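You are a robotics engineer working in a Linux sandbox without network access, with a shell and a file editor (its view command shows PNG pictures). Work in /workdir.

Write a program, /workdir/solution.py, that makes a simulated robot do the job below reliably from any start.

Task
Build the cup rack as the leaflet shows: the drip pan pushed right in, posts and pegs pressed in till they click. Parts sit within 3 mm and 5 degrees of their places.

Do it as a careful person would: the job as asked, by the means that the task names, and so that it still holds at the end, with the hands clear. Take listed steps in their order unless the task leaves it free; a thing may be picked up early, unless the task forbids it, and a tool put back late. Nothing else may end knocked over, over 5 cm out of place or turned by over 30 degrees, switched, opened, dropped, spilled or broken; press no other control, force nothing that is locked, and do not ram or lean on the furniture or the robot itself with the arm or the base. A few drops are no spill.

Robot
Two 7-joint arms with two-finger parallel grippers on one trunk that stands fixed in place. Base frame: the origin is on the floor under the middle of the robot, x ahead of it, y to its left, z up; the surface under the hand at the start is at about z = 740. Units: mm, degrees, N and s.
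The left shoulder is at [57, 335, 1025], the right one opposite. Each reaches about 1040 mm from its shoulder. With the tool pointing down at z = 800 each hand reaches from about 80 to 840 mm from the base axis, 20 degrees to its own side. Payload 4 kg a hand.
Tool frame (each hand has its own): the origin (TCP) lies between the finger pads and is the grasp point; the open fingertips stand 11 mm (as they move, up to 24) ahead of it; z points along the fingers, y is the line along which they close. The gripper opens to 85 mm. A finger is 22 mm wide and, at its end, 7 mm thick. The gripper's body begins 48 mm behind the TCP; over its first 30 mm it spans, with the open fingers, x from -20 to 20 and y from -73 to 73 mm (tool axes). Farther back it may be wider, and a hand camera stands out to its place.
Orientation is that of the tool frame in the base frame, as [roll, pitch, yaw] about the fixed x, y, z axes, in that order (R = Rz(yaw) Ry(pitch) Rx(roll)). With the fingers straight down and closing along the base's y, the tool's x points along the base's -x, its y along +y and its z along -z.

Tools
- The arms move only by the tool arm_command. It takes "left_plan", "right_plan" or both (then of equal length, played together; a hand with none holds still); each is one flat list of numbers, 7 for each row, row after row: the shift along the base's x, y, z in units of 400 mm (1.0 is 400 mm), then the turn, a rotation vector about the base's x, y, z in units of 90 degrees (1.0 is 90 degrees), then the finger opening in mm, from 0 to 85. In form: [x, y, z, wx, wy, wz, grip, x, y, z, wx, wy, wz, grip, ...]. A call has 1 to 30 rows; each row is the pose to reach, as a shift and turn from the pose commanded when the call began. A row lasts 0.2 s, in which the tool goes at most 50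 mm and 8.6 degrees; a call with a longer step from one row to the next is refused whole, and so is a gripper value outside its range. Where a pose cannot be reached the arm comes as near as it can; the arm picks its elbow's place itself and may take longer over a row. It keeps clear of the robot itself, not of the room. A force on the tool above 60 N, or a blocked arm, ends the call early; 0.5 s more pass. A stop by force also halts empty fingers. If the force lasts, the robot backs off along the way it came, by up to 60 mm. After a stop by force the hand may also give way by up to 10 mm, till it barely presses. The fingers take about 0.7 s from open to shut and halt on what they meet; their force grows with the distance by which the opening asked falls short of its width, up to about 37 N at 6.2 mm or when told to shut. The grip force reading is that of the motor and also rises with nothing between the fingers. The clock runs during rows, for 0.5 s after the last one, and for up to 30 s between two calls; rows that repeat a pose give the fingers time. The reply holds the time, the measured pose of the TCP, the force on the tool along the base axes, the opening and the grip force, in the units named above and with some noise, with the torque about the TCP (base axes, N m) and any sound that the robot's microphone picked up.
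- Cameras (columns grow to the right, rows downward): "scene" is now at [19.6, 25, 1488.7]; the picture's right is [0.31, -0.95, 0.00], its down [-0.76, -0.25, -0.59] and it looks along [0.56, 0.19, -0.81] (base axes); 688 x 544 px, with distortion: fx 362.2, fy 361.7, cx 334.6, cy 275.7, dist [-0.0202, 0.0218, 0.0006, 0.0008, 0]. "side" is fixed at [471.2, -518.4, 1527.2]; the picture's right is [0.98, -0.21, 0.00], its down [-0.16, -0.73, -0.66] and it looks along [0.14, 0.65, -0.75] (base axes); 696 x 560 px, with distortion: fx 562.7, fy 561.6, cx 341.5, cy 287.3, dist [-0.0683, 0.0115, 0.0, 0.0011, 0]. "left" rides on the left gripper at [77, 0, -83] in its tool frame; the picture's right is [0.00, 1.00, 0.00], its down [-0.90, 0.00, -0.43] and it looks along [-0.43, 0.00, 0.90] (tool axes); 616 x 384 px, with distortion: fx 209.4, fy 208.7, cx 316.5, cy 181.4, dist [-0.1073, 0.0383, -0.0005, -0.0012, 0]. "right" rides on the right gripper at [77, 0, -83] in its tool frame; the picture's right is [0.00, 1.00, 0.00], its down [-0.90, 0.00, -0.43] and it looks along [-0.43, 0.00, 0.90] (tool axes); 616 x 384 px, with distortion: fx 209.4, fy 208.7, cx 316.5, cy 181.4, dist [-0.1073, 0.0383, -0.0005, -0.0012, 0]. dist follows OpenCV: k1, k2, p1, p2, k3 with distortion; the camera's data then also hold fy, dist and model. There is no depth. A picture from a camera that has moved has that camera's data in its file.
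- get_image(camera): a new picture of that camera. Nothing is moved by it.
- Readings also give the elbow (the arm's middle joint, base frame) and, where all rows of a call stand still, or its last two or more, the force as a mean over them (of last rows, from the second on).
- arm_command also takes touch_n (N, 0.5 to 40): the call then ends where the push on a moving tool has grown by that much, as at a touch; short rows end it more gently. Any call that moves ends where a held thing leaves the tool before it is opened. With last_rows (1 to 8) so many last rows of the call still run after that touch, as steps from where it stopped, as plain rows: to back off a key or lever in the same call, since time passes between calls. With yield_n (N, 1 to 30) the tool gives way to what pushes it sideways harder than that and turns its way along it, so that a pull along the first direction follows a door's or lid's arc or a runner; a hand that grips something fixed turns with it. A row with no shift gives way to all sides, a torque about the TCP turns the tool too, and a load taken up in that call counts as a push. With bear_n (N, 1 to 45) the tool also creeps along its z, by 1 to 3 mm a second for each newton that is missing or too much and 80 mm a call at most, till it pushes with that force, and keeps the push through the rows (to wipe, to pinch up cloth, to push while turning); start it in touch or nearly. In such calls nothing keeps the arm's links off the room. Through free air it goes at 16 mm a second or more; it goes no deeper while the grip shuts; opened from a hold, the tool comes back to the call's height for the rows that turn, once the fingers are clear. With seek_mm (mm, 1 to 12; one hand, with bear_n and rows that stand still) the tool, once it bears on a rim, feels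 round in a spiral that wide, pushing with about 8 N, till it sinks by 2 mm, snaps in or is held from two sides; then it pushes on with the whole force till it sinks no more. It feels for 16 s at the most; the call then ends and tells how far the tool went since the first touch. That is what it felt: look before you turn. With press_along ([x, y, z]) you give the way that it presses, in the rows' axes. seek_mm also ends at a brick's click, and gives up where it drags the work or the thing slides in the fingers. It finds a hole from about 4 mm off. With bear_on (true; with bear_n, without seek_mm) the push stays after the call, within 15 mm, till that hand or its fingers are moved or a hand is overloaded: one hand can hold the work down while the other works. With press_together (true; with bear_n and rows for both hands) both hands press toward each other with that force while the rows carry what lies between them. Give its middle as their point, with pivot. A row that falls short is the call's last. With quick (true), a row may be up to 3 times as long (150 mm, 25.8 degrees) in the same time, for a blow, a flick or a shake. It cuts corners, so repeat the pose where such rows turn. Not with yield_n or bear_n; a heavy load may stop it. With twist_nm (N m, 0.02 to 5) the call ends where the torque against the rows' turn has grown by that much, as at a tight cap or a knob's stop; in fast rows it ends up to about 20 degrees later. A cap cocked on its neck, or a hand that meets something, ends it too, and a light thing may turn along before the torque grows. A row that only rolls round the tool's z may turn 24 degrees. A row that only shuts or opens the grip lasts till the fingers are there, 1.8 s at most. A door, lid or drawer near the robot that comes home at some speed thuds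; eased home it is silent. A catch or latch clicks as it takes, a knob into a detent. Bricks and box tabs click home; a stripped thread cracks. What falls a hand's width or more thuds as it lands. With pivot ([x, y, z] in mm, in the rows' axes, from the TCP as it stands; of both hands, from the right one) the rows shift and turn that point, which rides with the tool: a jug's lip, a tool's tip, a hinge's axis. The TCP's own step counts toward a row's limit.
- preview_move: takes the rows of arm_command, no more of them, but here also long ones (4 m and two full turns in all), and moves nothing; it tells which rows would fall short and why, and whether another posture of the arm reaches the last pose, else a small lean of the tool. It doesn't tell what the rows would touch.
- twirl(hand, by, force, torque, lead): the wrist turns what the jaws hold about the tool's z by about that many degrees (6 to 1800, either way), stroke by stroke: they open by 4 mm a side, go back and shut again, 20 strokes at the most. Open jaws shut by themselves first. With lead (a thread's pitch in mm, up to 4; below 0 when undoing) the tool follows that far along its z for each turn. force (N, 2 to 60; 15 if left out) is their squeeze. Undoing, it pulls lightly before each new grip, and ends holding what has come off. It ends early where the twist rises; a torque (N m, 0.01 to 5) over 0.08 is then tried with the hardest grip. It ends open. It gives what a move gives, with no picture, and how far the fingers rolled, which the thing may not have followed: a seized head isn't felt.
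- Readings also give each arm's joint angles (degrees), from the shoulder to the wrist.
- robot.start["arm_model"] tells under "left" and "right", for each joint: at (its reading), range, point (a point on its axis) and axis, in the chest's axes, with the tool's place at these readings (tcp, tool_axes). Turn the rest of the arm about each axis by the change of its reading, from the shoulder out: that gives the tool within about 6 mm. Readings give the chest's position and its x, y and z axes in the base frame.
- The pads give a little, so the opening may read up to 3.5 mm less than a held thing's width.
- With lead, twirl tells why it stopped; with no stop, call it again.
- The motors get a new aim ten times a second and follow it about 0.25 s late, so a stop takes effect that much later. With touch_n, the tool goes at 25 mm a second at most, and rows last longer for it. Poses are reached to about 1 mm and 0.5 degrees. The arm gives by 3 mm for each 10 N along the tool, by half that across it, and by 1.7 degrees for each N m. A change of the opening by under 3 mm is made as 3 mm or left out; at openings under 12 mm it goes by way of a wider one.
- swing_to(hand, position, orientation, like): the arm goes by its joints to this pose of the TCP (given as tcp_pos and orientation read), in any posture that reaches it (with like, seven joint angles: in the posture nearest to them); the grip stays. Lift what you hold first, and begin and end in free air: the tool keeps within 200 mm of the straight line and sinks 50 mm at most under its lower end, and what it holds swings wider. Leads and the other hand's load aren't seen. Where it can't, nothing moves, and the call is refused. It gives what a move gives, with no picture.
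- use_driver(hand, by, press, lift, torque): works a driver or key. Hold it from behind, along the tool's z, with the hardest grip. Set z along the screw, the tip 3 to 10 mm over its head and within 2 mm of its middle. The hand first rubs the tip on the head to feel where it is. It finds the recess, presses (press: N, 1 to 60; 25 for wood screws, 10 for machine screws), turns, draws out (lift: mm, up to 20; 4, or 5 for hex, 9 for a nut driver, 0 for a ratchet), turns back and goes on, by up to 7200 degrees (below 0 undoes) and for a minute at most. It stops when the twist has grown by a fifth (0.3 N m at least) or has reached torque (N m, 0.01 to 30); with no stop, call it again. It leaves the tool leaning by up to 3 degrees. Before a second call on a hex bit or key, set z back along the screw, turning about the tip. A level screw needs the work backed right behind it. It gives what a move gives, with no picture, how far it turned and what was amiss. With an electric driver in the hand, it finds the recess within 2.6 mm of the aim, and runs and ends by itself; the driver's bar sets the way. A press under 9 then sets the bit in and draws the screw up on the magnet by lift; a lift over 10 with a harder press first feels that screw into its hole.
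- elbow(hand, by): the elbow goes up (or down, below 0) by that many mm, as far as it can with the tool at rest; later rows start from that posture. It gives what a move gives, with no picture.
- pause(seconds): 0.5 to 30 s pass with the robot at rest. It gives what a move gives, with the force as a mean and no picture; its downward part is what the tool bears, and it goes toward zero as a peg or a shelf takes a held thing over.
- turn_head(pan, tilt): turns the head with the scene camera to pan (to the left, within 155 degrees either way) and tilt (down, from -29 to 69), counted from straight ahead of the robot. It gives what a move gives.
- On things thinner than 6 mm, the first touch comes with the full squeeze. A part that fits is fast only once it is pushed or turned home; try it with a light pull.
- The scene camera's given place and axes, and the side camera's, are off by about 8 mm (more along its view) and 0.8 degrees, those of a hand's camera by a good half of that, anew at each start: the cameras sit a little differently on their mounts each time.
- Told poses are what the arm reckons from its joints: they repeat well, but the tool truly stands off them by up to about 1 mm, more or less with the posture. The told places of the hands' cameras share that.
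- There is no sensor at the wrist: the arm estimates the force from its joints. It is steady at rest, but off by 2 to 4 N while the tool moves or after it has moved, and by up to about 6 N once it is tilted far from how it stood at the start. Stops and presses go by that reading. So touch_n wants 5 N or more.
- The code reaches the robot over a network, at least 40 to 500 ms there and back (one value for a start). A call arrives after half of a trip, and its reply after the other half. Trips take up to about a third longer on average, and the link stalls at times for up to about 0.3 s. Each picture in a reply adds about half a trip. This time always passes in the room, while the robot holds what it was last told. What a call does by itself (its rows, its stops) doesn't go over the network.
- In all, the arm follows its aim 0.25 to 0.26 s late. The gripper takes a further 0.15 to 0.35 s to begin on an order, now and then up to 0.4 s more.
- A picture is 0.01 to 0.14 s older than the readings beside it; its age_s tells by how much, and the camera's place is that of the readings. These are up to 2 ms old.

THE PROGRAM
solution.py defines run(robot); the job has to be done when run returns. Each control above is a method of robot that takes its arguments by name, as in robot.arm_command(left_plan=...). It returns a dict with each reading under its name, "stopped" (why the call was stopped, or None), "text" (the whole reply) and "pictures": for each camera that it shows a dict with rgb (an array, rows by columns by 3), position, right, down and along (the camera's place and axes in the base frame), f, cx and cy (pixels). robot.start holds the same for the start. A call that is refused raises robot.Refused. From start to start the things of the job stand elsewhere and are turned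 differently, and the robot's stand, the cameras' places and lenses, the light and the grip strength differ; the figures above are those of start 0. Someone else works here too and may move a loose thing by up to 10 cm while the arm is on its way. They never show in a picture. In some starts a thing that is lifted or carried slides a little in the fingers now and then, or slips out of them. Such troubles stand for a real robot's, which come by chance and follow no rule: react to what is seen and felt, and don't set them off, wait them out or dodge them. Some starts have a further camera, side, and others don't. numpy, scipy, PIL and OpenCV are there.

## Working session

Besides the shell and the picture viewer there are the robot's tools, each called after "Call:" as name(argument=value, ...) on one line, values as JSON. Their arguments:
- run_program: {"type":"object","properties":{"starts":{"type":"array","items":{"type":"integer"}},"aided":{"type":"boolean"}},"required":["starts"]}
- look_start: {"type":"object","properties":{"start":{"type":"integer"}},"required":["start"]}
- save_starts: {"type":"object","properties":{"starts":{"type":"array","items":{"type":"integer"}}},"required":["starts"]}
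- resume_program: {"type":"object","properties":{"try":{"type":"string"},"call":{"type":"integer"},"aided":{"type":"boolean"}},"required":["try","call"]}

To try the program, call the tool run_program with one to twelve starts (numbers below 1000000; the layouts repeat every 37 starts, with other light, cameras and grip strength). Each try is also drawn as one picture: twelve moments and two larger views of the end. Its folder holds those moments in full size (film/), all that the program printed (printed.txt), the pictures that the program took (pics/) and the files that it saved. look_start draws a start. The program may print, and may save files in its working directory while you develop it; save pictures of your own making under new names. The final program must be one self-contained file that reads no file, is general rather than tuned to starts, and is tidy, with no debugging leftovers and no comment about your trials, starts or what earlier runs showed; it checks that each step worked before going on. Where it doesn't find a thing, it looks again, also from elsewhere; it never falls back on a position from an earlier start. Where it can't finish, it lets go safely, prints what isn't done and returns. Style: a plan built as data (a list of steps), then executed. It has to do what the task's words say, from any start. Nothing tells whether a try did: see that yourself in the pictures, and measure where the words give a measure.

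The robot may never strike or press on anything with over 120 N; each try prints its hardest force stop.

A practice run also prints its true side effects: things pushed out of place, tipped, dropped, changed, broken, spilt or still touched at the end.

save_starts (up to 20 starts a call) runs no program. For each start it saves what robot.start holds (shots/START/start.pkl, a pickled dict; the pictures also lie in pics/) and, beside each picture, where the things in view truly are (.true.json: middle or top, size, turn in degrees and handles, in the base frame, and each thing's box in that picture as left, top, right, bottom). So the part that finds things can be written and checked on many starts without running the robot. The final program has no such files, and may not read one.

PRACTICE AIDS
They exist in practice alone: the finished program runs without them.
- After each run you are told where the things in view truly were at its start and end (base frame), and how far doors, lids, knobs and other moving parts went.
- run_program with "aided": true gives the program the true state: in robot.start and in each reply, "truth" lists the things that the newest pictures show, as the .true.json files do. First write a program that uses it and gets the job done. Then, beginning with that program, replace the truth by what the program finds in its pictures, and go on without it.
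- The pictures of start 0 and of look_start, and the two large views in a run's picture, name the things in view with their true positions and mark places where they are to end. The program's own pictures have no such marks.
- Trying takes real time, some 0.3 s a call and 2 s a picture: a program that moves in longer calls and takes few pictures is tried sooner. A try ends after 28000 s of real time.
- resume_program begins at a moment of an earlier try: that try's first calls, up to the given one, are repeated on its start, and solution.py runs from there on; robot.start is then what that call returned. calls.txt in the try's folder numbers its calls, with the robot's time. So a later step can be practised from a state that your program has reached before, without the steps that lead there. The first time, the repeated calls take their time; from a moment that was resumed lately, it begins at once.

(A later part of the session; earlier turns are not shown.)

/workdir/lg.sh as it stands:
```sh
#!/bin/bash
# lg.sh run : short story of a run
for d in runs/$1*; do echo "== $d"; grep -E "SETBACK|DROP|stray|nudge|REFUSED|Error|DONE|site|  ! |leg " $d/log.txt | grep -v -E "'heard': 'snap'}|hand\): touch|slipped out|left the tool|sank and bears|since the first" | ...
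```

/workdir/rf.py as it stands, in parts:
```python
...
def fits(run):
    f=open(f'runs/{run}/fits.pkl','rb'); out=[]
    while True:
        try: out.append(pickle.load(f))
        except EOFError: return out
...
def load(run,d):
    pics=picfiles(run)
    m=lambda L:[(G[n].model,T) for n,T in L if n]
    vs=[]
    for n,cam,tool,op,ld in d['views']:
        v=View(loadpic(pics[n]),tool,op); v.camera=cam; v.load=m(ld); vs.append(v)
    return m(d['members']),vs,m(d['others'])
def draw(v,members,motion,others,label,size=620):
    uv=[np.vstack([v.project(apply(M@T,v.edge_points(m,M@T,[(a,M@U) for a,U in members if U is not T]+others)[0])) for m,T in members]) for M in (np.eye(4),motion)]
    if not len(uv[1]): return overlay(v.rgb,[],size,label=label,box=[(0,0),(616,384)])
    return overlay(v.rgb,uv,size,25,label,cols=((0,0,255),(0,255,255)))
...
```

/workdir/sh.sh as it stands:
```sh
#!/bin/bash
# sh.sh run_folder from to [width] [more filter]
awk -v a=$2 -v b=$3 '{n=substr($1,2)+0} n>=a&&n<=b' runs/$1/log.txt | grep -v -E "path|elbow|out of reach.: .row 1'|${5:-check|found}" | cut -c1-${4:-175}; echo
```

Call:
run_program(starts=[21,22,23,24,25,26,27,28,29,30], aided=true)

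```text
start 21: the program ran to its end; ended at 855 s after 404 calls; force stops 0; side effects: none; picture: runs/020_start21/film.png
truly, at the start (base frame, mm): cup rack base middle [612.0, 227.0, 768.0], turned -100.0 degrees; drip pan middle [682.0, -94.0, 755.0], turned -96.0 degrees; saucer comb middle [760.0, 565.0, 763.0], turned 49.0 degrees; chopstick holder middle [832.0, -171.0, 780.0], turned -87.0 degrees; divider middle [556.0, 14.0, 789.0], turned -113.0 degrees; upper tier middle [501.0, 477.0, 752.0], turned 1.0 degrees; carrying bar middle [734.0, 250.0, 757.0], turned 0.0 degrees; carrying bar middle [432.0, 130.0, 757.0], turned -76.0 degrees; rack post middle [563.0, -96.0, 816.0], turned 82.0 degrees; rack post middle [555.0, -156.0, 816.0], turned 82.0 degrees; rack post middle [547.0, -215.0, 816.0], turned 82.0 degrees; rack post middle [539.0, -274.0, 816.0], turned 82.0 degrees; cup peg middle [466.0, 11.0, 748.0], turned 151.0 degrees; cup peg middle [437.0, -142.0, 748.0], turned -165.0 degrees; cup peg middle [446.0, -251.0, 748.0], turned -107.0 degrees; post block middle [529.0, -182.0, 752.0], turned -98.0 degrees
truly, at the end (base frame, mm): cup rack base middle [318.0, 162.0, 768.0], turned 89.0 degrees; drip pan middle [334.0, 163.0, 759.0], turned 89.0 degrees; saucer comb middle [318.0, 162.0, 791.0], turned -91.0 degrees; chopstick holder middle [319.0, 282.0, 785.0], turned 89.0 degrees; divider middle [319.0, 286.0, 794.0], turned -91.0 degrees; upper tier middle [318.0, 163.0, 893.0], turned 89.0 degrees; carrying bar middle [319.0, 270.0, 922.0], turned -90.0 degrees; carrying bar middle [317.0, 55.0, 922.0], turned -91.0 degrees; rack post middle [262.0, 271.0, 848.0], turned -91.0 degrees; rack post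 middle [259.0, 55.0, 848.0], turned -81.0 degrees; rack post middle [378.0, 269.0, 848.0], turned -83.0 degrees; rack post middle [375.0, 53.0, 848.0], turned -91.0 degrees; cup peg middle [319.0, 223.0, 919.0], turned 77.0 degrees; cup peg middle [318.0, 163.0, 919.0], turned 96.0 degrees; cup peg middle [318.0, 103.0, 919.0], turned 97.0 degrees; sealing ring middle [544.0, -495.0, 754.0], turned 90.0 degrees

start 22: the program ran to its end; ended at 569 s after 269 calls; force stops 0; side effects: none; picture: runs/020_start22/film.png
truly, at the start (base frame, mm): cup rack base middle [576.0, 142.0, 768.0], turned 41.0 degrees; drip pan middle [786.0, -188.0, 755.0], turned -95.0 degrees; saucer comb middle [817.0, 507.0, 763.0], turned 44.0 degrees; chopstick holder middle [482.0, -265.0, 780.0], turned 168.0 degrees; divider middle [584.0, -35.0, 789.0], turned -90.0 degrees; upper tier middle [562.0, 488.0, 752.0], turned -63.0 degrees; carrying bar middle [793.0, 193.0, 757.0], turned -177.0 degrees; carrying bar middle [692.0, -34.0, 757.0], turned 75.0 degrees; rack post middle [641.0, -100.0, 816.0], turned 90.0 degrees; rack post middle [641.0, -160.0, 816.0], turned 90.0 degrees; rack post middle [641.0, -220.0, 816.0], turned 90.0 degrees; rack post middle [641.0, -280.0, 816.0], turned 90.0 degrees; cup peg middle [501.0, -155.0, 748.0], turned 142.0 degrees; cup peg middle [595.0, -190.0, 782.0], turned 90.0 degrees; cup peg middle [602.0, -350.0, 748.0], turned -153.0 degrees; post block middle [619.0, -190.0, 752.0], turned -90.0 degrees
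truly, at the end (base frame, mm): cup rack base middle [467.0, 61.0, 768.0], turned -130.0 degrees; drip pan middle [454.0, 70.0, 759.0], turned -130.0 degrees; saucer comb middle [467.0, 60.0, 791.0], turned -130.0 degrees; chopstick holder middle [501.0, -268.0, 780.0], turned 169.0 degrees; divider middle [584.0, -35.0, 789.0], turned -90.0 degrees; upper tier middle [562.0, 488.0, 752.0], turned -63.0 degrees; carrying bar middle [793.0, 193.0, 757.0], turned -177.0 degrees; carrying bar middle [692.0, -34.0, 757.0], turned 75.0 degrees; rack post middle [641.0, -100.0, 816.0], turned 90.0 degrees; rack post middle [641.0, -160.0, 816.0], turned 90.0 degrees; rack post middle [641.0, -220.0, 816.0], turned 90.0 degrees; rack post middle [641.0, -280.0, 816.0], turned 90.0 degrees; cup peg middle [501.0, -155.0, 748.0], turned 142.0 degrees; cup peg middle [595.0, -190.0, 782.0], turned 90.0 degrees; cup peg middle [602.0, -350.0, 748.0], turned -153.0 degrees; sealing ring middle [538.0, -541.0, 754.0], turned 81.0 degrees
Not done: chopstick holder
Not done: divider
Not done: post
Not done: post
Not done: post
Not done: post
Not done: upper tier
Not done: peg
Not done: peg
Not done: peg
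Not done: carrying bar
Not done: carrying bar

start 23: the program ran to its end; ended at 1303 s after 480 calls; force stops 0; side effects: none; picture: runs/020_start23/film.png
truly, at the start (base frame, mm): cup rack base middle [447.0, 250.0, 768.0], turned -115.0 degrees; drip pan middle [770.0, -127.0, 755.0], turned 147.0 degrees; saucer comb middle [720.0, 631.0, 763.0], turned -143.0 degrees; chopstick holder middle [374.0, -49.0, 780.0], turned 21.0 degrees; divider middle [630.0, 181.0, 789.0], turned -88.0 degrees; upper tier middle [469.0, 534.0, 752.0], turned 89.0 degrees; carrying bar middle [693.0, 370.0, 757.0], turned 82.0 degrees; carrying bar middle [665.0, 73.0, 757.0], turned -83.0 degrees; rack post middle [590.0, -12.0, 816.0], turned 88.0 degrees; rack post middle [588.0, -72.0, 816.0], turned 88.0 degrees; rack post middle [586.0, -132.0, 816.0], turned 88.0 degrees; rack post middle [583.0, -192.0, 816.0], turned 88.0 degrees; cup peg middle [377.0, 36.0, 748.0], turned 126.0 degrees; cup peg middle [541.0, -100.0, 782.0], turned 88.0 degrees; cup peg middle [547.0, -238.0, 748.0], turned 46.0 degrees; sealing ring middle [525.0, -454.0, 754.0], turned 88.0 degrees
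truly, at the end (base frame, mm): cup rack base middle [401.0, 240.0, 768.0], turned -39.0 degrees; drip pan middle [382.0, -260.0, 755.0], turned 60.0 degrees; saucer comb middle [720.0, 631.0, 763.0], turned -143.0 degrees; chopstick holder middle [374.0, -49.0, 780.0], turned 21.0 degrees; divider middle [630.0, 181.0, 789.0], turned -88.0 degrees; upper tier middle [469.0, 534.0, 752.0], turned 89.0 degrees; carrying bar middle [693.0, 370.0, 757.0], turned 82.0 degrees; carrying bar middle [665.0, 73.0, 757.0], turned -83.0 degrees; rack post middle [590.0, -12.0, 816.0], turned 88.0 degrees; rack post middle [588.0, -72.0, 816.0], turned 88.0 degrees; rack post middle [586.0, -132.0, 816.0], turned 88.0 degrees; rack post middle [583.0, -192.0, 816.0], turned 88.0 degrees; cup peg middle [377.0, 36.0, 748.0], turned 126.0 degrees; cup peg middle [541.0, -100.0, 782.0], turned 88.0 degrees; cup peg middle [547.0, -238.0, 748.0], turned 46.0 degrees; sealing ring middle [525.0, -454.0, 754.0], turned 88.0 degrees
Not done: drip pan
Not done: saucer comb
Not done: chopstick holder
Not done: divider
Not done: post
Not done: post
Not done: post
Not done: post
Not done: upper tier
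Not done: peg
Not done: peg
Not done: peg
Not done: carrying bar
Not done: carrying bar

start 24: the program ran to its end; ended at 819 s after 413 calls; force stops 0; side effects: none; picture: runs/020_start24/film.png
truly, at the start (base frame, mm): cup rack base middle [579.0, 215.0, 768.0], turned 90.0 degrees; drip pan middle [809.0, -124.0, 755.0], turned -86.0 degrees; saucer comb middle [895.0, 522.0, 763.0], turned 179.0 degrees; chopstick holder middle [758.0, -262.0, 780.0], turned -90.0 degrees; divider middle [688.0, 4.0, 789.0], turned -75.0 degrees; upper tier middle [559.0, 487.0, 752.0], turned -141.0 degrees; carrying bar middle [686.0, 136.0, 757.0], turned 179.0 degrees; carrying bar middle [784.0, 172.0, 757.0], turned -162.0 degrees; rack post middle [659.0, -67.0, 816.0], turned 90.0 degrees; rack post middle [659.0, -127.0, 816.0], turned 90.0 degrees; rack post middle [659.0, -187.0, 816.0], turned 90.0 degrees; rack post middle [659.0, -247.0, 816.0], turned 90.0 degrees; cup peg middle [613.0, -97.0, 782.0], turned 90.0 degrees; cup peg middle [480.0, -130.0, 748.0], turned -128.0 degrees; cup peg middle [507.0, -244.0, 748.0], turned 111.0 degrees; post block middle [637.0, -157.0, 752.0], turned -90.0 degrees
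truly, at the end (base frame, mm): cup rack base middle [395.0, 98.0, 768.0], turned 80.0 degrees; drip pan middle [410.0, 97.0, 759.0], turned 80.0 degrees; saucer comb middle [395.0, 100.0, 791.0], turned -100.0 degrees; chopstick holder middle [415.0, 216.0, 785.0], turned 80.0 degrees; divider middle [416.0, 219.0, 794.0], turned 80.0 degrees; upper tier middle [395.0, 98.0, 893.0], turned -100.0 degrees; carrying bar middle [414.0, 204.0, 922.0], turned -100.0 degrees; carrying bar middle [377.0, -9.0, 922.0], turned -100.0 degrees; rack post middle [356.0, 214.0, 848.0], turned -100.0 degrees; rack post middle [320.0, 1.0, 848.0], turned -100.0 degrees; rack post middle [470.0, 195.0, 848.0], turned -99.0 degrees; rack post middle [434.0, -18.0, 848.0], turned -100.0 degrees; cup peg middle [406.0, 157.0, 919.0], turned 64.0 degrees; cup peg middle [386.0, 38.0, 919.0], turned 75.0 degrees; cup peg middle [396.0, 97.0, 919.0], turned 91.0 degrees; sealing ring middle [594.0, -495.0, 754.0], turned 90.0 degrees

start 25: the program ran to its end; ended at 739 s after 384 calls; force stops 0; side effects: none; picture: runs/020_start25/film.png
truly, at the start (base frame, mm): cup rack base middle [496.0, 228.0, 768.0], turned -47.0 degrees; drip pan middle [773.0, -126.0, 755.0], turned -89.0 degrees; saucer comb middle [841.0, 578.0, 763.0], turned -122.0 degrees; chopstick holder middle [721.0, -272.0, 780.0], turned -87.0 degrees; divider middle [509.0, 26.0, 789.0], turned -81.0 degrees; upper tier middle [632.0, 548.0, 752.0], turned 93.0 degrees; carrying bar middle [707.0, 243.0, 757.0], turned 169.0 degrees; carrying bar middle [669.0, 55.0, 757.0], turned 175.0 degrees; rack post middle [591.0, -50.0, 816.0], turned 90.0 degrees; rack post middle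 [591.0, -110.0, 816.0], turned 90.0 degrees; rack post middle [591.0, -170.0, 816.0], turned 90.0 degrees; rack post middle [591.0, -230.0, 816.0], turned 90.0 degrees; cup peg middle [478.0, -92.0, 748.0], turned 87.0 degrees; cup peg middle [439.0, -164.0, 748.0], turned 148.0 degrees; cup peg middle [478.0, -189.0, 748.0], turned -155.0 degrees; post block middle [569.0, -140.0, 752.0], turned -90.0 degrees
truly, at the end (base frame, mm): cup rack base middle [423.0, 120.0, 768.0], turned -130.0 degrees; drip pan middle [410.0, 129.0, 759.0], turned -130.0 degrees; saucer comb middle [425.0, 120.0, 791.0], turned 50.0 degrees; chopstick holder middle [346.0, 29.0, 785.0], turned -130.0 degrees; divider middle [343.0, 26.0, 794.0], turned 50.0 degrees; upper tier middle [423.0, 120.0, 893.0], turned -130.0 degrees; carrying bar middle [354.0, 37.0, 922.0], turned -130.0 degrees; carrying bar middle [493.0, 202.0, 922.0], turned -130.0 degrees; rack post middle [398.0, 0.0, 848.0], turned 50.0 degrees; rack post middle [537.0, 165.0, 848.0], turned 50.0 degrees; rack post middle [309.0, 75.0, 848.0], turned 50.0 degrees; rack post middle [448.0, 240.0, 848.0], turned 51.0 degrees; cup peg middle [462.0, 165.0, 919.0], turned -141.0 degrees; cup peg middle [423.0, 120.0, 919.0], turned -129.0 degrees; cup peg middle [385.0, 74.0, 919.0], turned -123.0 degrees; sealing ring middle [544.0, -495.0, 754.0], turned 90.0 degrees
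^^^^^^^^^^^^^^^^^^^^^^^^^^^^^^^^^^^^
  File "solution.py", line 2260, in _fit2
    _fit(self, members, views, frame, spread, reaches, others, **kw)
    ~~~~^^^^^^^^^^^^^^^^^^^^^^^^^^^^^^^^^^^^^^^^^^^^^^^^^^^^^^^^^^^^
  File "solution.py", line 417, in __init__
    self.change, covariance, self.score = adjust(scene, spread, reaches, others)
                                          ~~~~~~^^^^^^^^^^^^^^^^^^^^^^^^^^^^^^^^
  File "solution.py", line 387, in adjust
    before = np.concatenate([m.offsets(U) for m, U in zip(matches, in_cameras(x))])
ValueError: need at least one array to concatenate

start 26: the program ran to its end; ended at 1325 s after 557 calls; force stops 0; side effects: none; picture: runs/020_start26/film.png
truly, at the start (base frame, mm): cup rack base middle [582.0, 147.0, 768.0], turned -104.0 degrees; drip pan middle [761.0, -149.0, 755.0], turned 179.0 degrees; saucer comb middle [754.0, 492.0, 763.0], turned 171.0 degrees; chopstick holder middle [726.0, -308.0, 780.0], turned -124.0 degrees; divider middle [476.0, -54.0, 789.0], turned -96.0 degrees; upper tier middle [490.0, 457.0, 752.0], turned 65.0 degrees; carrying bar middle [737.0, 292.0, 757.0], turned 177.0 degrees; carrying bar middle [724.0, 94.0, 757.0], turned -174.0 degrees; rack post middle [613.0, -105.0, 816.0], turned 94.0 degrees; rack post middle [617.0, -165.0, 816.0], turned 94.0 degrees; rack post middle [621.0, -225.0, 816.0], turned 94.0 degrees; rack post middle [625.0, -284.0, 816.0], turned 94.0 degrees; cup peg middle [533.0, -126.0, 748.0], turned -172.0 degrees; cup peg middle [527.0, -206.0, 748.0], turned 174.0 degrees; cup peg middle [487.0, -302.0, 748.0], turned 123.0 degrees; slotted block middle [476.0, -54.0, 752.0], turned -96.0 degrees
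truly, at the end (base frame, mm): cup rack base middle [426.0, 77.0, 768.0], turned -131.0 degrees; drip pan middle [413.0, 86.0, 759.0], turned -130.0 degrees; saucer comb middle [425.0, 78.0, 791.0], turned 50.0 degrees; chopstick holder middle [348.0, -14.0, 785.0], turned -131.0 degrees; divider middle [476.0, -113.0, 762.0], turned 87.0 degrees; upper tier middle [490.0, 457.0, 752.0], turned 65.0 degrees; carrying bar middle [737.0, 292.0, 757.0], turned 177.0 degrees; carrying bar middle [724.0, 94.0, 757.0], turned -174.0 degrees; rack post middle [613.0, -105.0, 816.0], turned 94.0 degrees; rack post middle [617.0, -165.0, 816.0], turned 94.0 degrees; rack post middle [621.0, -225.0, 816.0], turned 94.0 degrees; rack post middle [625.0, -284.0, 816.0], turned 94.0 degrees; cup peg middle [533.0, -126.0, 748.0], turned -172.0 degrees; cup peg middle [527.0, -206.0, 748.0], turned 174.0 degrees; cup peg middle [487.0, -302.0, 748.0], turned 123.0 degrees; sealing ring middle [544.0, -545.0, 754.0], turned 90.0 degrees
Not done: divider
Not done: post
Not done: post
Not done: post
Not done: post
Not done: upper tier
Not done: peg
Not done: peg
Not done: peg
Not done: carrying bar
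Not done: carrying bar

start 27: the program ran to its end; ended at 1075 s after 565 calls; force stops 0; side effects: none; picture: runs/020_start27/film.png
truly, at the start (base frame, mm): cup rack base middle [629.0, 205.0, 768.0], turned -91.0 degrees; drip pan middle [724.0, -115.0, 755.0], turned -90.0 degrees; saucer comb middle [871.0, 473.0, 763.0], turned -173.0 degrees; chopstick holder middle [721.0, -276.0, 780.0], turned -87.0 degrees; divider middle [424.0, 142.0, 789.0], turned -81.0 degrees; upper tier middle [547.0, 521.0, 752.0], turned 65.0 degrees; carrying bar middle [431.0, 298.0, 757.0], turned 90.0 degrees; carrying bar middle [755.0, 269.0, 757.0], turned 170.0 degrees; rack post middle [609.0, -80.0, 816.0], turned 71.0 degrees; rack post middle [589.0, -137.0, 816.0], turned 71.0 degrees; rack post middle [569.0, -193.0, 816.0], turned 71.0 degrees; rack post middle [549.0, -250.0, 816.0], turned 71.0 degrees; cup peg middle [469.0, -87.0, 748.0], turned -97.0 degrees; cup peg middle [503.0, -128.0, 748.0], turned 165.0 degrees; cup peg middle [444.0, -156.0, 748.0], turned 44.0 degrees; post block middle [558.0, -158.0, 752.0], turned -109.0 degrees
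truly, at the end (base frame, mm): cup rack base middle [443.0, -61.0, 768.0], turned -121.0 degrees; drip pan middle [430.0, -53.0, 759.0], turned -121.0 degrees; saucer comb middle [443.0, -62.0, 791.0], turned -121.0 degrees; chopstick holder middle [382.0, -164.0, 785.0], turned -121.0 degrees; divider middle [380.0, -168.0, 794.0], turned 59.0 degrees; upper tier middle [443.0, -61.0, 893.0], turned -121.0 degrees; carrying bar middle [387.0, -154.0, 922.0], turned -121.0 degrees; carrying bar middle [498.0, 31.0, 922.0], turned 59.0 degrees; rack post middle [338.0, -124.0, 848.0], turned 50.0 degrees; rack post middle [437.0, -184.0, 848.0], turned 59.0 degrees; rack post middle [548.0, 2.0, 848.0], turned 59.0 degrees; rack post middle [448.0, 61.0, 848.0], turned 59.0 degrees; cup peg middle [412.0, -113.0, 919.0], turned -129.0 degrees; cup peg middle [443.0, -61.0, 919.0], turned -110.0 degrees; cup peg middle [474.0, -10.0, 919.0], turned 159.0 degrees; sealing ring middle [544.0, -495.0, 754.0], turned 90.0 degrees

start 28: the program ran to its end; ended at 745 s after 396 calls; force stops 0; side effects: none; picture: runs/020_start28/film.png
truly, at the start (base frame, mm): cup rack base middle [546.0, 196.0, 768.0], turned -36.0 degrees; drip pan middle [843.0, -150.0, 755.0], turned 7.0 degrees; saucer comb middle [809.0, 538.0, 763.0], turned -68.0 degrees; chopstick holder middle [672.0, -269.0, 780.0], turned -86.0 degrees; divider middle [534.0, 15.0, 789.0], turned -90.0 degrees; upper tier middle [537.0, 491.0, 752.0], turned -107.0 degrees; carrying bar middle [719.0, 262.0, 757.0], turned 176.0 degrees; carrying bar middle [642.0, 19.0, 757.0], turned -81.0 degrees; rack post middle [591.0, -50.0, 816.0], turned 90.0 degrees; rack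 post middle [591.0, -110.0, 816.0], turned 90.0 degrees; rack post middle [591.0, -170.0, 816.0], turned 90.0 degrees; rack post middle [591.0, -230.0, 816.0], turned 90.0 degrees; cup peg middle [472.0, -81.0, 748.0], turned 39.0 degrees; cup peg middle [511.0, -158.0, 748.0], turned -175.0 degrees; cup peg middle [540.0, -264.0, 748.0], turned -125.0 degrees; post block middle [569.0, -140.0, 752.0], turned -90.0 degrees
truly, at the end (base frame, mm): cup rack base middle [402.0, 98.0, 768.0], turned -140.0 degrees; drip pan middle [392.0, 110.0, 759.0], turned -140.0 degrees; saucer comb middle [402.0, 97.0, 791.0], turned -140.0 degrees; chopstick holder middle [311.0, 20.0, 785.0], turned -140.0 degrees; divider middle [309.0, 18.0, 794.0], turned -140.0 degrees; upper tier middle [402.0, 98.0, 893.0], turned 40.0 degrees; carrying bar middle [319.0, 28.0, 922.0], turned -140.0 degrees; carrying bar middle [485.0, 167.0, 922.0], turned -140.0 degrees; rack post middle [357.0, -16.0, 848.0], turned 40.0 degrees; rack post middle [522.0, 123.0, 848.0], turned 40.0 degrees; rack post middle [282.0, 73.0, 848.0], turned 39.0 degrees; rack post middle [448.0, 212.0, 848.0], turned 40.0 degrees; cup peg middle [356.0, 59.0, 919.0], turned -152.0 degrees; cup peg middle [448.0, 136.0, 919.0], turned -133.0 degrees; cup peg middle [402.0, 98.0, 919.0], turned -152.0 degrees; sealing ring middle [544.0, -495.0, 754.0], turned 90.0 degrees

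start 29: the program ran to its end; ended at 1399 s after 609 calls; force stops 0; side effects: none; picture: runs/020_start29/film.png
truly, at the start (base frame, mm): cup rack base middle [474.0, 268.0, 768.0], turned -7.0 degrees; drip pan middle [750.0, -53.0, 755.0], turned -87.0 degrees; saucer comb middle [771.0, 489.0, 763.0], turned -89.0 degrees; chopstick holder middle [785.0, -219.0, 780.0], turned -96.0 degrees; divider middle [562.0, 98.0, 789.0], turned -107.0 degrees; upper tier middle [588.0, 591.0, 752.0], turned 73.0 degrees; carrying bar middle [687.0, 231.0, 757.0], turned 80.0 degrees; carrying bar middle [695.0, 124.0, 757.0], turned -39.0 degrees; rack post middle [641.0, 0.0, 816.0], turned 90.0 degrees; rack post middle [641.0, -60.0, 816.0], turned 90.0 degrees; rack post middle [641.0, -120.0, 816.0], turned 90.0 degrees; rack post middle [641.0, -180.0, 816.0], turned 90.0 degrees; cup peg middle [509.0, -27.0, 748.0], turned -155.0 degrees; cup peg middle [557.0, -80.0, 748.0], turned 142.0 degrees; cup peg middle [488.0, -111.0, 748.0], turned -151.0 degrees; slotted block middle [562.0, 98.0, 752.0], turned -107.0 degrees
truly, at the end (base frame, mm): cup rack base middle [440.0, 127.0, 768.0], turned -130.0 degrees; drip pan middle [427.0, 136.0, 759.0], turned -130.0 degrees; saucer comb middle [439.0, 127.0, 791.0], turned -131.0 degrees; chopstick holder middle [363.0, 35.0, 785.0], turned -130.0 degrees; divider middle [360.0, 31.0, 794.0], turned 49.0 degrees; upper tier middle [439.0, 126.0, 893.0], turned -130.0 degrees; carrying bar middle [370.0, 44.0, 922.0], turned 50.0 degrees; carrying bar middle [509.0, 209.0, 922.0], turned 50.0 degrees; rack post middle [554.0, 171.0, 848.0], turned 50.0 degrees; rack post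 middle [414.0, 7.0, 848.0], turned 63.0 degrees; rack post middle [325.0, 82.0, 848.0], turned 50.0 degrees; rack post middle [465.0, 247.0, 848.0], turned 50.0 degrees; cup peg middle [439.0, 126.0, 919.0], turned -74.0 degrees; cup peg middle [478.0, 172.0, 919.0], turned -30.0 degrees; cup peg middle [401.0, 80.0, 919.0], turned -120.0 degrees; slotted block middle [562.0, 98.0, 752.0], turned -107.0 degrees
^^^^^^^^^^^^^^^^^^^^^^^^^^^^^^^^^^^^
  File "solution.py", line 2260, in _fit2
    _fit(self, members, views, frame, spread, reaches, others, **kw)
    ~~~~^^^^^^^^^^^^^^^^^^^^^^^^^^^^^^^^^^^^^^^^^^^^^^^^^^^^^^^^^^^^
  File "solution.py", line 417, in __init__
    self.change, covariance, self.score = adjust(scene, spread, reaches, others)
                                          ~~~~~~^^^^^^^^^^^^^^^^^^^^^^^^^^^^^^^^
  File "solution.py", line 387, in adjust
    before = np.concatenate([m.offsets(U) for m, U in zip(matches, in_cameras(x))])
ValueError: need at least one array to concatenate

start 30: the program ran to its end; ended at 651 s after 348 calls; force stops 0; side effects: none; picture: runs/020_start30/film.png
truly, at the start (base frame, mm): cup rack base middle [449.0, 153.0, 768.0], turned 125.0 degrees; drip pan middle [737.0, -246.0, 755.0], turned -105.0 degrees; saucer comb middle [774.0, 464.0, 763.0], turned -81.0 degrees; chopstick holder middle [445.0, -208.0, 780.0], turned 132.0 degrees; divider middle [494.0, -51.0, 789.0], turned -71.0 degrees; upper tier middle [516.0, 448.0, 752.0], turned -21.0 degrees; carrying bar middle [678.0, 205.0, 757.0], turned 151.0 degrees; carrying bar middle [620.0, -61.0, 757.0], turned -93.0 degrees; rack post middle [597.0, -179.0, 816.0], turned 93.0 degrees; rack post middle [601.0, -239.0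, 816.0], turned 93.0 degrees; rack post middle [604.0, -299.0, 816.0], turned 93.0 degrees; rack post middle [608.0, -359.0, 816.0], turned 93.0 degrees; cup peg middle [479.0, -110.0, 748.0], turned 49.0 degrees; cup peg middle [490.0, -230.0, 748.0], turned -78.0 degrees; cup peg middle [560.0, -332.0, 782.0], turned 93.0 degrees; post block middle [581.0, -270.0, 752.0], turned -87.0 degrees
truly, at the end (base frame, mm): cup rack base middle [360.0, 120.0, 768.0], turned 81.0 degrees; drip pan middle [376.0, 118.0, 759.0], turned 81.0 degrees; saucer comb middle [361.0, 119.0, 791.0], turned -99.0 degrees; chopstick holder middle [378.0, 238.0, 785.0], turned 81.0 degrees; divider middle [379.0, 242.0, 794.0], turned -99.0 degrees; upper tier middle [361.0, 119.0, 893.0], turned -99.0 degrees; carrying bar middle [377.0, 226.0, 922.0], turned 81.0 degrees; carrying bar middle [344.0, 13.0, 922.0], turned -99.0 degrees; rack post middle [319.0, 235.0, 848.0], turned -99.0 degrees; rack post middle [286.0, 22.0, 848.0], turned -99.0 degrees; rack post middle [434.0, 217.0, 848.0], turned -99.0 degrees; rack post middle [400.0, 4.0, 848.0], turned -99.0 degrees; cup peg middle [351.0, 60.0, 919.0], turned 83.0 degrees; cup peg middle [361.0, 119.0, 919.0], turned -13.0 degrees; cup peg middle [370.0, 179.0, 919.0], turned -113.0 degrees; sealing ring middle [544.0, -595.0, 754.0], turned 90.0 degrees
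```

```bash
cd /workdir; ./lg.sh 020 100 | cut -c1-200 | awk '/^==/{n=0} n++<11'
```

```text
== runs/020_start21

  #21 site 45 [320 160] 90 | base ..drip .sauc ..chop .divi .post .post .post .post .uppe ..peg ..peg ...peg .carr .carr 
== runs/020_start22

  #21 site 12 [460 60] -130 | base .drip .sauc .
  #88 X chopstick holder is not in the fingers as it should be | 
  #90 DROP chopstick holder [483 -264 765] [482 -264 740] | 
  #130 stray chopstick holder 0 1 [501 -267 780] [-0 -0 -1] | 
  #130 stray peg 0 0 [595 -189 781] [0 0 1] | .
  #130 X no way chopstick holder | .^.^.^.^.^.^
== runs/020_start23

  #23 site 40 [400 240] -40 | base ........
  #77 X drip pan does not get to its place | ........^........^........^
  #266 stray peg 0 0 [541 -100 783] [0 0 -1] | 
  #266 stray peg 0 0 [541 -100 789] [-0 0 -1] | ^........
  #290 X drip pan does not get to its place | 
  #324 stray peg 0 0 [540 -99 792] [-0 0 -1] | 
  #324 stray peg 0 0 [540 -99 793] [-0 0 -1] | ........
  #350 X drip pan does not get to its place | 
  #390 stray peg 0 0 [540 -100 790] [0 -0 -1] | 
== runs/020_start24

  #21 site 14 [400 100] 80 | base .
  #47 ! reach (row 6: joint 4 at its end (1 is at the shoulder); short by 20 mm and 7 degrees)'} | drip ..sauc .chop .divi .post .post .post .post .uppe .peg ..peg ...peg .carr .carr 
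== runs/020_start25

  #21 site 14 [420 120] -130 | base .drip .sauc .chop .divi .post .post .post .post .uppe ..peg ..
  #261 X peg is not where it was | .peg ..peg .carr .carr 
  ValueError: need at least one array to concatenate | 
== runs/020_start26

  #21 site 10 [420 80] -130 | 
  #30 X base is not in the fingers as it should be | 
  #74 stray upper tier 0 0 [739 -54 859] [0 -0 -0] | 
  #74 stray base 0 0 [744 -58 867] [-0 -0 0] | 
  #74 stray carrying bar 0 0 [448 -65 898] [-0 1 -0] | 
  #74 site 10 [420 60] -140 | 
  #78 X base is not where it was | 
  #114 stray upper tier None None None None | 
  #114 stray carrying bar 0 -0 [688 -14 750] [0 0 0] | 
== runs/020_start27

  #21 site 76 [440 -60] -120 | 
  #36 nudge [487 -175 767] [492 -126 767] | 
  #66 site 54 [440 -60] -120 | base .drip ..sauc .chop .divi .post .post .post .post .uppe ...peg ...peg ..
  #419 DROP peg [575 131 757] [544 104 749] | ..peg .
  #483 X carrying bar is not where it was | .carr .carr 
== runs/020_start28

  #21 site 13 [400 100] -140 | base ..drip .sauc .chop .divi .post .post .post .post .uppe ..peg ...peg ...peg .carr .carr 
== runs/020_start29

  #21 site 41 [420 140] -130 | base ..
  #58 X fingers do not get hold of the drip pan | .
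  #101 X base is not where it was | .drip ..sauc .chop .divi .post .post .post .post .uppe ...peg ..
  #357 DROP peg [458 -239 764] [454 -256 749] | ..
  #403 X peg is not where it was | .peg .
  #449 nudge [553 -129 771] [533 -84 771] | ..
  #504 DROP peg [476 -147 758] [500 -199 749] | ..peg .carr .carr 
  ValueError: need at least one array to concatenate | 
== runs/020_start30

  #21 site 11 [360 120] 80 | base .drip .sauc .chop .divi .post .post .post .post .uppe .peg ..peg ...peg .carr .carr 
```

```bash
cd /workdir && ./sh.sh 020_start22 78 132 170 "check|measure|found" | head -30; ./sh.sh 020_start23 23 77 170 "check|measure" | tail -22
```

```text
#78 174s locate base 0.84 [-0.6 0.1 0.0 -0.0 0.0 -0.0]
#78 174s seated saucer comb 0.85 [0.4 1.3 0.4] 0.17
#78 174s    DONE saucer comb true-est [-0.1 -0.2 0.0] tilt 0/0.2 yaw 0.4 | host true-est [0.7 -0.3 0.0] tilt 0/0.0 yaw 0.3
#78 174s leg chopstick holder 0.00 right [3.5 0.0 77.8] 0.00 0
#79 179s travel left [440.0 620.0 1040.0] (1.34 0.24) [-60.8 28.4 -38.2 76.5 17.2 80.7 113.4]
#82 188s travel right [478.6 -264.3 877.8] (0.88 0.20) [11.7 27.0 3.9 105.3 -2.1 47.8 -108.8]
#83 188s locate chopstick holder 0.68 [0.2 0.6 -0.0 -0.0 -0.0 0.2]
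#85 192s lower [-0.2 -0.0 0.0] [3.5 0.8 1.3]
#86 194s grip 46.00 [1.5 0.4 0.7] 22.50
#88 195s hold chopstick holder 0.30 3 0.37 [0.5 -0.1 15.5] [-0.0 0.1 0.0] 45.50
#88 195s hold chopstick holder 0.30 3 0.37 [0.5 -0.1 15.5] [-0.0 0.1 0.0] 45.50
#88 195s       true-est [1.6 -0.4 0.0] tilt 0/0.0 yaw 0.8
#88 195s       true-est [1.6 -0.4 0.0] tilt 0/0.0 yaw 0.8
#88 195s SETBACK the chopstick holder is not in the fingers as it should be
#89 195s hold chopstick holder 0.21 0 0.21 [0.1 -0.1 0.0] [0.0 0.0 0.0] 45.50
#89 195s       true-est [19.6 -3.4 0.0] tilt 0/0.0 yaw 0.8
#90 198s travel right [478.8 -263.8 834.2] (9.23 0.43) [11.4 30.3 3.9 108.1 -3.4 41.1 -107.1]
#90 198s DROP chopstick holder [483.1 -264.0 765.2] [482.2 -264.5 740.0]
#94 214s travel right [380.0 -230.0 1010.0] (0.62 0.33) [-22.1 10.1 -45.2 105.7 7.6 67.4 154.1]
#115 240s look round [483.0 -264.0] ['chopstick holder']
#117 250s travel left [440.0 620.0 1040.0] (0.46 0.24) [-57.6 27.5 -33.3 76.3 15.1 80.6 115.0]
#119 263s travel right [443.1 -266.0 876.6] (0.33 0.33) [-8.7 17.3 -24.7 130.9 39.7 17.0 132.3]
#122 276s travel right [472.6 -302.6 873.4] (0.48 0.32) [33.1 30.9 42.6 108.7 -27.0 51.0 -81.9]
#125 281s travel right [516.6 -285.8 873.4] (0.98 0.25) [6.2 31.1 1.2 98.8 -0.6 49.9 -37.7]
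#127 285s travel right [514.1 -238.8 873.4] (0.59 0.15) [-1.7 33.5 -19.5 97.3 13.5 51.8 15.6]
#129 289s travel right [468.7 -226.6 873.4] (0.34 0.34) [-12.5 33.2 -39.0 105.3 26.7 50.7 71.5]
#130 289s stray chopstick holder 0.74 1.13 [501.6 -267.7 780.8] [-0.0 -0.0 -1.0]
#130 289s stray peg 0.63 0.93 [595.4 -189.7 781.4] [0.0 0.0 1.0]
#130 289s leg chopstick holder 1000.00 left [3.5 0.0 77.8] 179.81 0
#130 289s SETBACK there is no way to bring the chopstick holder to its place
#61 142s leg drip pan 17.23 right [0.0 -67.0 31.8] 0.00 0
#62 148s travel left [440.0 620.0 1040.0] (0.44 0.10) [-35.0 23.6 4.1 77.6 -1.8 78.8 129.1]
#63 151s travel right [439.9 -293.3 831.8] (0.95 0.17) [-10.9 30.4 -22.6 115.6 18.7 37.4 126.4]
#64 151s locate drip pan 0.79 [-1.3 1.9 -0.0 -0.0 0.0 -0.3]
#64 151s leg drip pan 20.52 left [-0.0 -70.7 34.0] 16.00 0
#65 155s travel right [440.0 -620.0 1040.0] (0.96 0.52) [-43.2 24.4 -8.4 76.7 3.1 79.4 124.9]
#66 161s travel left [287.7 -205.0 831.6] (0.53 0.23) [52.8 47.1 -33.8 88.8 49.8 48.7 101.2]
#67 161s locate drip pan 0.76 [3.0 -2.4 0.0 -0.0 -0.0 0.4]
#67 161s leg drip pan 17.15 right [0.0 -67.0 31.8] 0.00 0
#69 170s travel left [440.0 620.0 1040.0] (1.76 0.22) [-21.3 24.2 25.1 78.5 -10.3 79.4 136.5]
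#70 173s travel right [441.5 -293.8 831.8] (0.85 0.33) [-10.8 30.3 -22.2 115.7 18.7 37.1 126.9]
#71 173s locate drip pan 0.80 [-2.7 2.2 -0.0 0.0 0.0 -0.4]
#71 173s leg drip pan 20.52 left [-0.0 -70.7 34.0] 16.00 0
#72 178s travel right [440.0 -620.0 1040.0] (0.58 0.30) [-42.2 24.1 -7.8 77.0 3.5 79.1 124.4]
#73 184s travel left [288.0 -205.2 831.6] (1.72 0.45) [61.7 43.4 -18.2 89.6 36.9 42.3 109.6]
#74 184s locate drip pan 0.75 [3.0 -2.1 0.0 -0.0 -0.0 0.6]
#74 184s leg drip pan 17.13 right [0.0 -67.0 31.8] 0.00 0
#75 190s travel left [440.0 620.0 1040.0] (1.08 0.42) [-21.6 24.7 24.9 77.7 -10.2 80.2 136.3]
#76 194s travel right [441.9 -293.6 831.8] (0.47 0.13) [-12.0 30.7 -23.6 115.0 19.3 38.0 126.6]
#77 194s locate drip pan 0.77 [-3.4 2.3 -0.0 0.0 0.0 -0.5]
#77 194s SETBACK the drip pan does not get to its place
```

```bash
cd /workdir && ./sh.sh 020_start26 20 78 170 "measure" | tail -62 | cut -c1-130
```

```text
#21 21s found carrying bar 0.56 [736.8 292.7 740.0] -2.86 [0.0 0.0 1.0]
#21 21s found post block 0.68 [596.7 -195.5 740.0] -86.01 [0.0 0.0 1.0]
#21 21s found divider 0.69 [475.5 -53.4 744.0] 84.95 [0.0 0.0 1.0]
#21 21s found peg 0.67 [537.6 -175.2 749.9] -110.42 [1.0 0.0 -0.1]
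#21 21s found peg 0.69 [465.5 -325.0 749.9] 48.21 [1.0 0.0 -0.1]
#21 21s found peg 0.61 [537.1 -94.1 749.9] -98.07 [1.0 -0.0 -0.1]
#21 21s site 10.88 [420.0 80.0] -130.00
#23 55s travel right [440.0 -620.0 1040.0] (0.46 0.14) [-43.7 24.3 -9.8 77.0 4.0 79.0 123.9]
#24 57s travel left [632.1 113.6 853.1] (0.73 0.30) [37.1 54.2 20.0 60.2 -0.3 70.4 -100.3]
#25 57s locate base 0.53 [4.1 -1.4 -0.0 0.0 0.0 0.4]
#27 60s lower [0.5 -0.7 0.2] [-0.2 -0.2 -0.1]
#28 62s grip 3.30 [-3.8 0.5 2.2] 30.90
#30 63s hold base 0.36 0 0.36 [0.5 0.0 0.1] [-0.0 0.1 0.1] 2.70
#30 63s hold base 0.36 0 0.36 [0.5 0.0 0.1] [-0.0 0.1 0.1] 2.70
#30 63s       true-est [13.8 56.8 21.0] tilt 1/0.0 yaw 0.5
#30 63s       true-est [13.8 56.8 21.0] tilt 1/0.0 yaw 0.5
#30 63s SETBACK the base is not in the fingers as it should be
#31 63s hold base 0.35 0 0.35 [0.4 0.0 0.1] [-0.0 0.1 -0.0] 2.70
#31 63s       true-est [13.8 56.8 21.0] tilt 1/0.0 yaw 0.5
#32 65s travel left [640.4 129.4 811.3] (0.73 0.30) [35.8 57.1 20.1 62.4 -0.8 65.0 -100.1]
#33 67s lower [-0.4 -0.2 -0.1] [-2.2 -0.7 -2.5]
#37 82s travel left [380.0 230.0 1010.0] (0.95 0.44) [-23.6 10.1 -46.8 106.0 7.9 66.9 154.4]
#58 104s check upper tier 0.55 [0.0 -0.0 -0.0 -0.0 0.0 0.0]
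#58 104s check base 0.38 [1.0 2.5 -0.0 -0.0 -0.0 0.5]
#58 104s check saucer comb 0.69 [-0.0 -0.1 -0.0 0.0 -0.0 -0.1]
#58 104s check drip pan 0.66 [-0.0 -0.0 -0.0 0.0 -0.0 0.1]
#58 104s check chopstick holder 0.70 [-0.0 -0.1 -0.0 -0.0 0.0 0.0]
#58 104s check carrying bar 0.67 [0.1 -0.7 -0.0 -0.0 -0.0 0.0]
#58 104s check carrying bar 0.56 [-0.2 -0.1 -0.0 0.0 -0.0 0.1]
#58 104s check post block 0.68 [0.1 -0.1 -0.0 0.0 -0.0 -0.1]
#58 104s check divider block 0.69 [0.1 -0.2 0.0 -0.0 0.0 -0.1]
#58 104s check peg 0.67 [0.2 -0.0 0.0 0.0 -0.0 -0.2]
#58 104s check peg 0.71 [-0.0 -0.1 0.0 0.0 -0.0 -0.1]
#58 104s check peg 0.62 [0.0 -0.1 0.0 -0.0 0.0 0.1]
#58 104s look round [532.6 -125.7] ['upper tier', 'base', 'carrying bar', 'peg']
#60 122s travel left [440.0 620.0 1040.0] (0.30 0.33) [-43.4 24.3 -9.0 77.0 3.6 79.1 124.1]
#62 134s travel right [352.9 -135.0 850.0] (0.55 0.40) [7.8 27.8 -34.9 119.4 24.9 40.3 123.8]
#66 147s travel right [485.9 -299.6 850.0] (1.96 0.40) [14.6 33.7 35.8 112.9 -52.3 53.2 -50.5]
#69 154s travel right [566.2 -147.5 958.5] (1.42 0.25) [21.5 34.6 3.1 74.7 -1.7 70.6 -51.6]
#71 157s travel right [563.7 -100.6 958.5] (0.86 0.23) [16.1 38.2 -15.8 69.6 10.2 73.7 7.4]
#73 160s travel right [468.3 42.4 879.4] (1.49 0.39) [25.7 45.6 -31.3 76.4 23.8 64.6 51.7]
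#74 160s check saucer comb 0.69 [0.0 0.0 -0.0 0.0 -0.0 -0.0]
#74 160s check drip pan 0.63 [0.1 -1.0 -0.0 0.0 0.0 0.3]
#74 160s check chopstick holder 0.70 [0.0 0.0 -0.0 -0.0 -0.0 -0.0]
#74 160s check carrying bar 0.66 [-0.2 -0.4 -0.0 -0.0 -0.0 0.1]
#74 160s check post block 0.66 [0.0 -0.1 -0.0 0.0 0.0 -0.0]
#74 160s check divider block 0.69 [-0.2 -0.3 -0.0 0.0 -0.0 -0.8]
#74 160s check peg 0.70 [-0.0 0.0 -0.0 -0.0 0.0 -0.4]
#74 160s check peg 0.68 [-0.2 -0.1 -0.0 -0.0 0.0 0.1]
#74 160s stray upper tier 0.21 0.33 [739.3 -54.0 859.8] [0.6 -0.8 -0.1]
#74 160s found upper tier 0.55 [489.6 457.3 740.0] 64.65 [0.0 0.0 1.0]
#74 160s stray base 0.07 0.15 [744.9 -58.7 867.8] [-0.6 -0.8 0.0]
#74 160s found base 0.64 [600.5 205.1 740.0] -103.61 [0.0 0.0 1.0]
#74 160s stray carrying bar 0.03 0.08 [448.7 -65.6 898.5] [-0.1 1.0 -0.1]
#74 160s found carrying bar 0.56 [736.6 292.6 740.0] -2.78 [0.0 0.0 1.0]
#74 160s found peg 0.68 [537.6 -93.6 749.9] -98.39 [1.0 0.0 -0.1]
#74 160s site 10.85 [420.0 60.0] -140.00
#76 196s travel right [440.0 -620.0 1040.0] (1.32 0.50) [-33.2 23.4 6.3 77.8 -2.4 78.7 129.9]
#77 202s travel left [550.5 238.8 853.1] (0.27 0.14) [10.1 39.8 14.9 90.3 -29.3 58.9 -57.3]
#78 202s locate base 0.35 [1.2 -0.2 -0.0 -0.0 0.0 0.9]
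#78 202s SETBACK the base is not where it was
```

```bash
cd /workdir && python3 rf.py 020_start23 64,67 020_start26 25,30 020_start22 83,88 400
```

```text
(no output)
```

View /workdir/v/a.png

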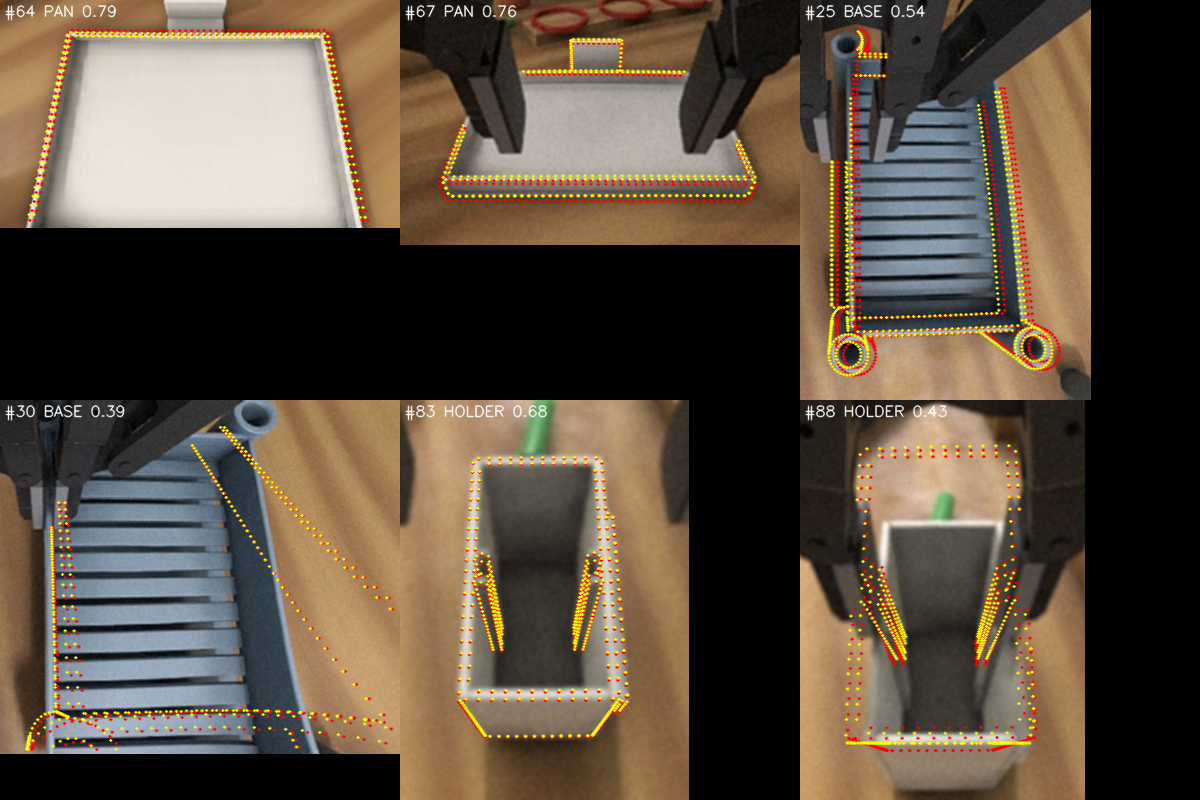

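```bash
cd /workdir && ./lg.sh 020_start26 110 | tail -n +12 | grep -v stray | head -30; cat > t29.py <<'EOF'
from rf import *
ims=[]
for run,calls in zip(sys.argv[1::2],sys.argv[2::2]):
  for d in fits(run):
    if d['call'] in map(int,calls.split(',')):
        mem,vs,oth=load(run,d); ims.append(draw(vs[0],mem,d['motion'],oth,f"#{d['call']} {d['members'][0][0]} {d['score']:.2f}",400))
ims=[cv2.copyMakeBorder(i,0,400-i.shape[0],0,400-i.shape[1],0) for i in ims[:6]]
while len(ims)%3: ims.append(np.zeros_like(ims[0]))
cv2.imwrite('v/a.png',np.vstack([np.hstack(ims[k:k+3]) for k in range(0,len(ims),3)]))
EOF
python3 t29.py 020_start23 64,67 020_start26 78
```

```text
  #114 site 10 [420 80] -130 | base .drip .
  #157 X base is not where it was | 
  #241 X divider is not in the fingers as it should be | 
  #340 X no divider is to be seen | 
  #375 X no divider is to be seen | 
  #411 X no divider is to be seen | 
  #448 X no divider is to be seen | 
  #485 X no divider is to be seen | 
  #522 X no divider is to be seen | 
  #555 X no divider is to be seen | 
```

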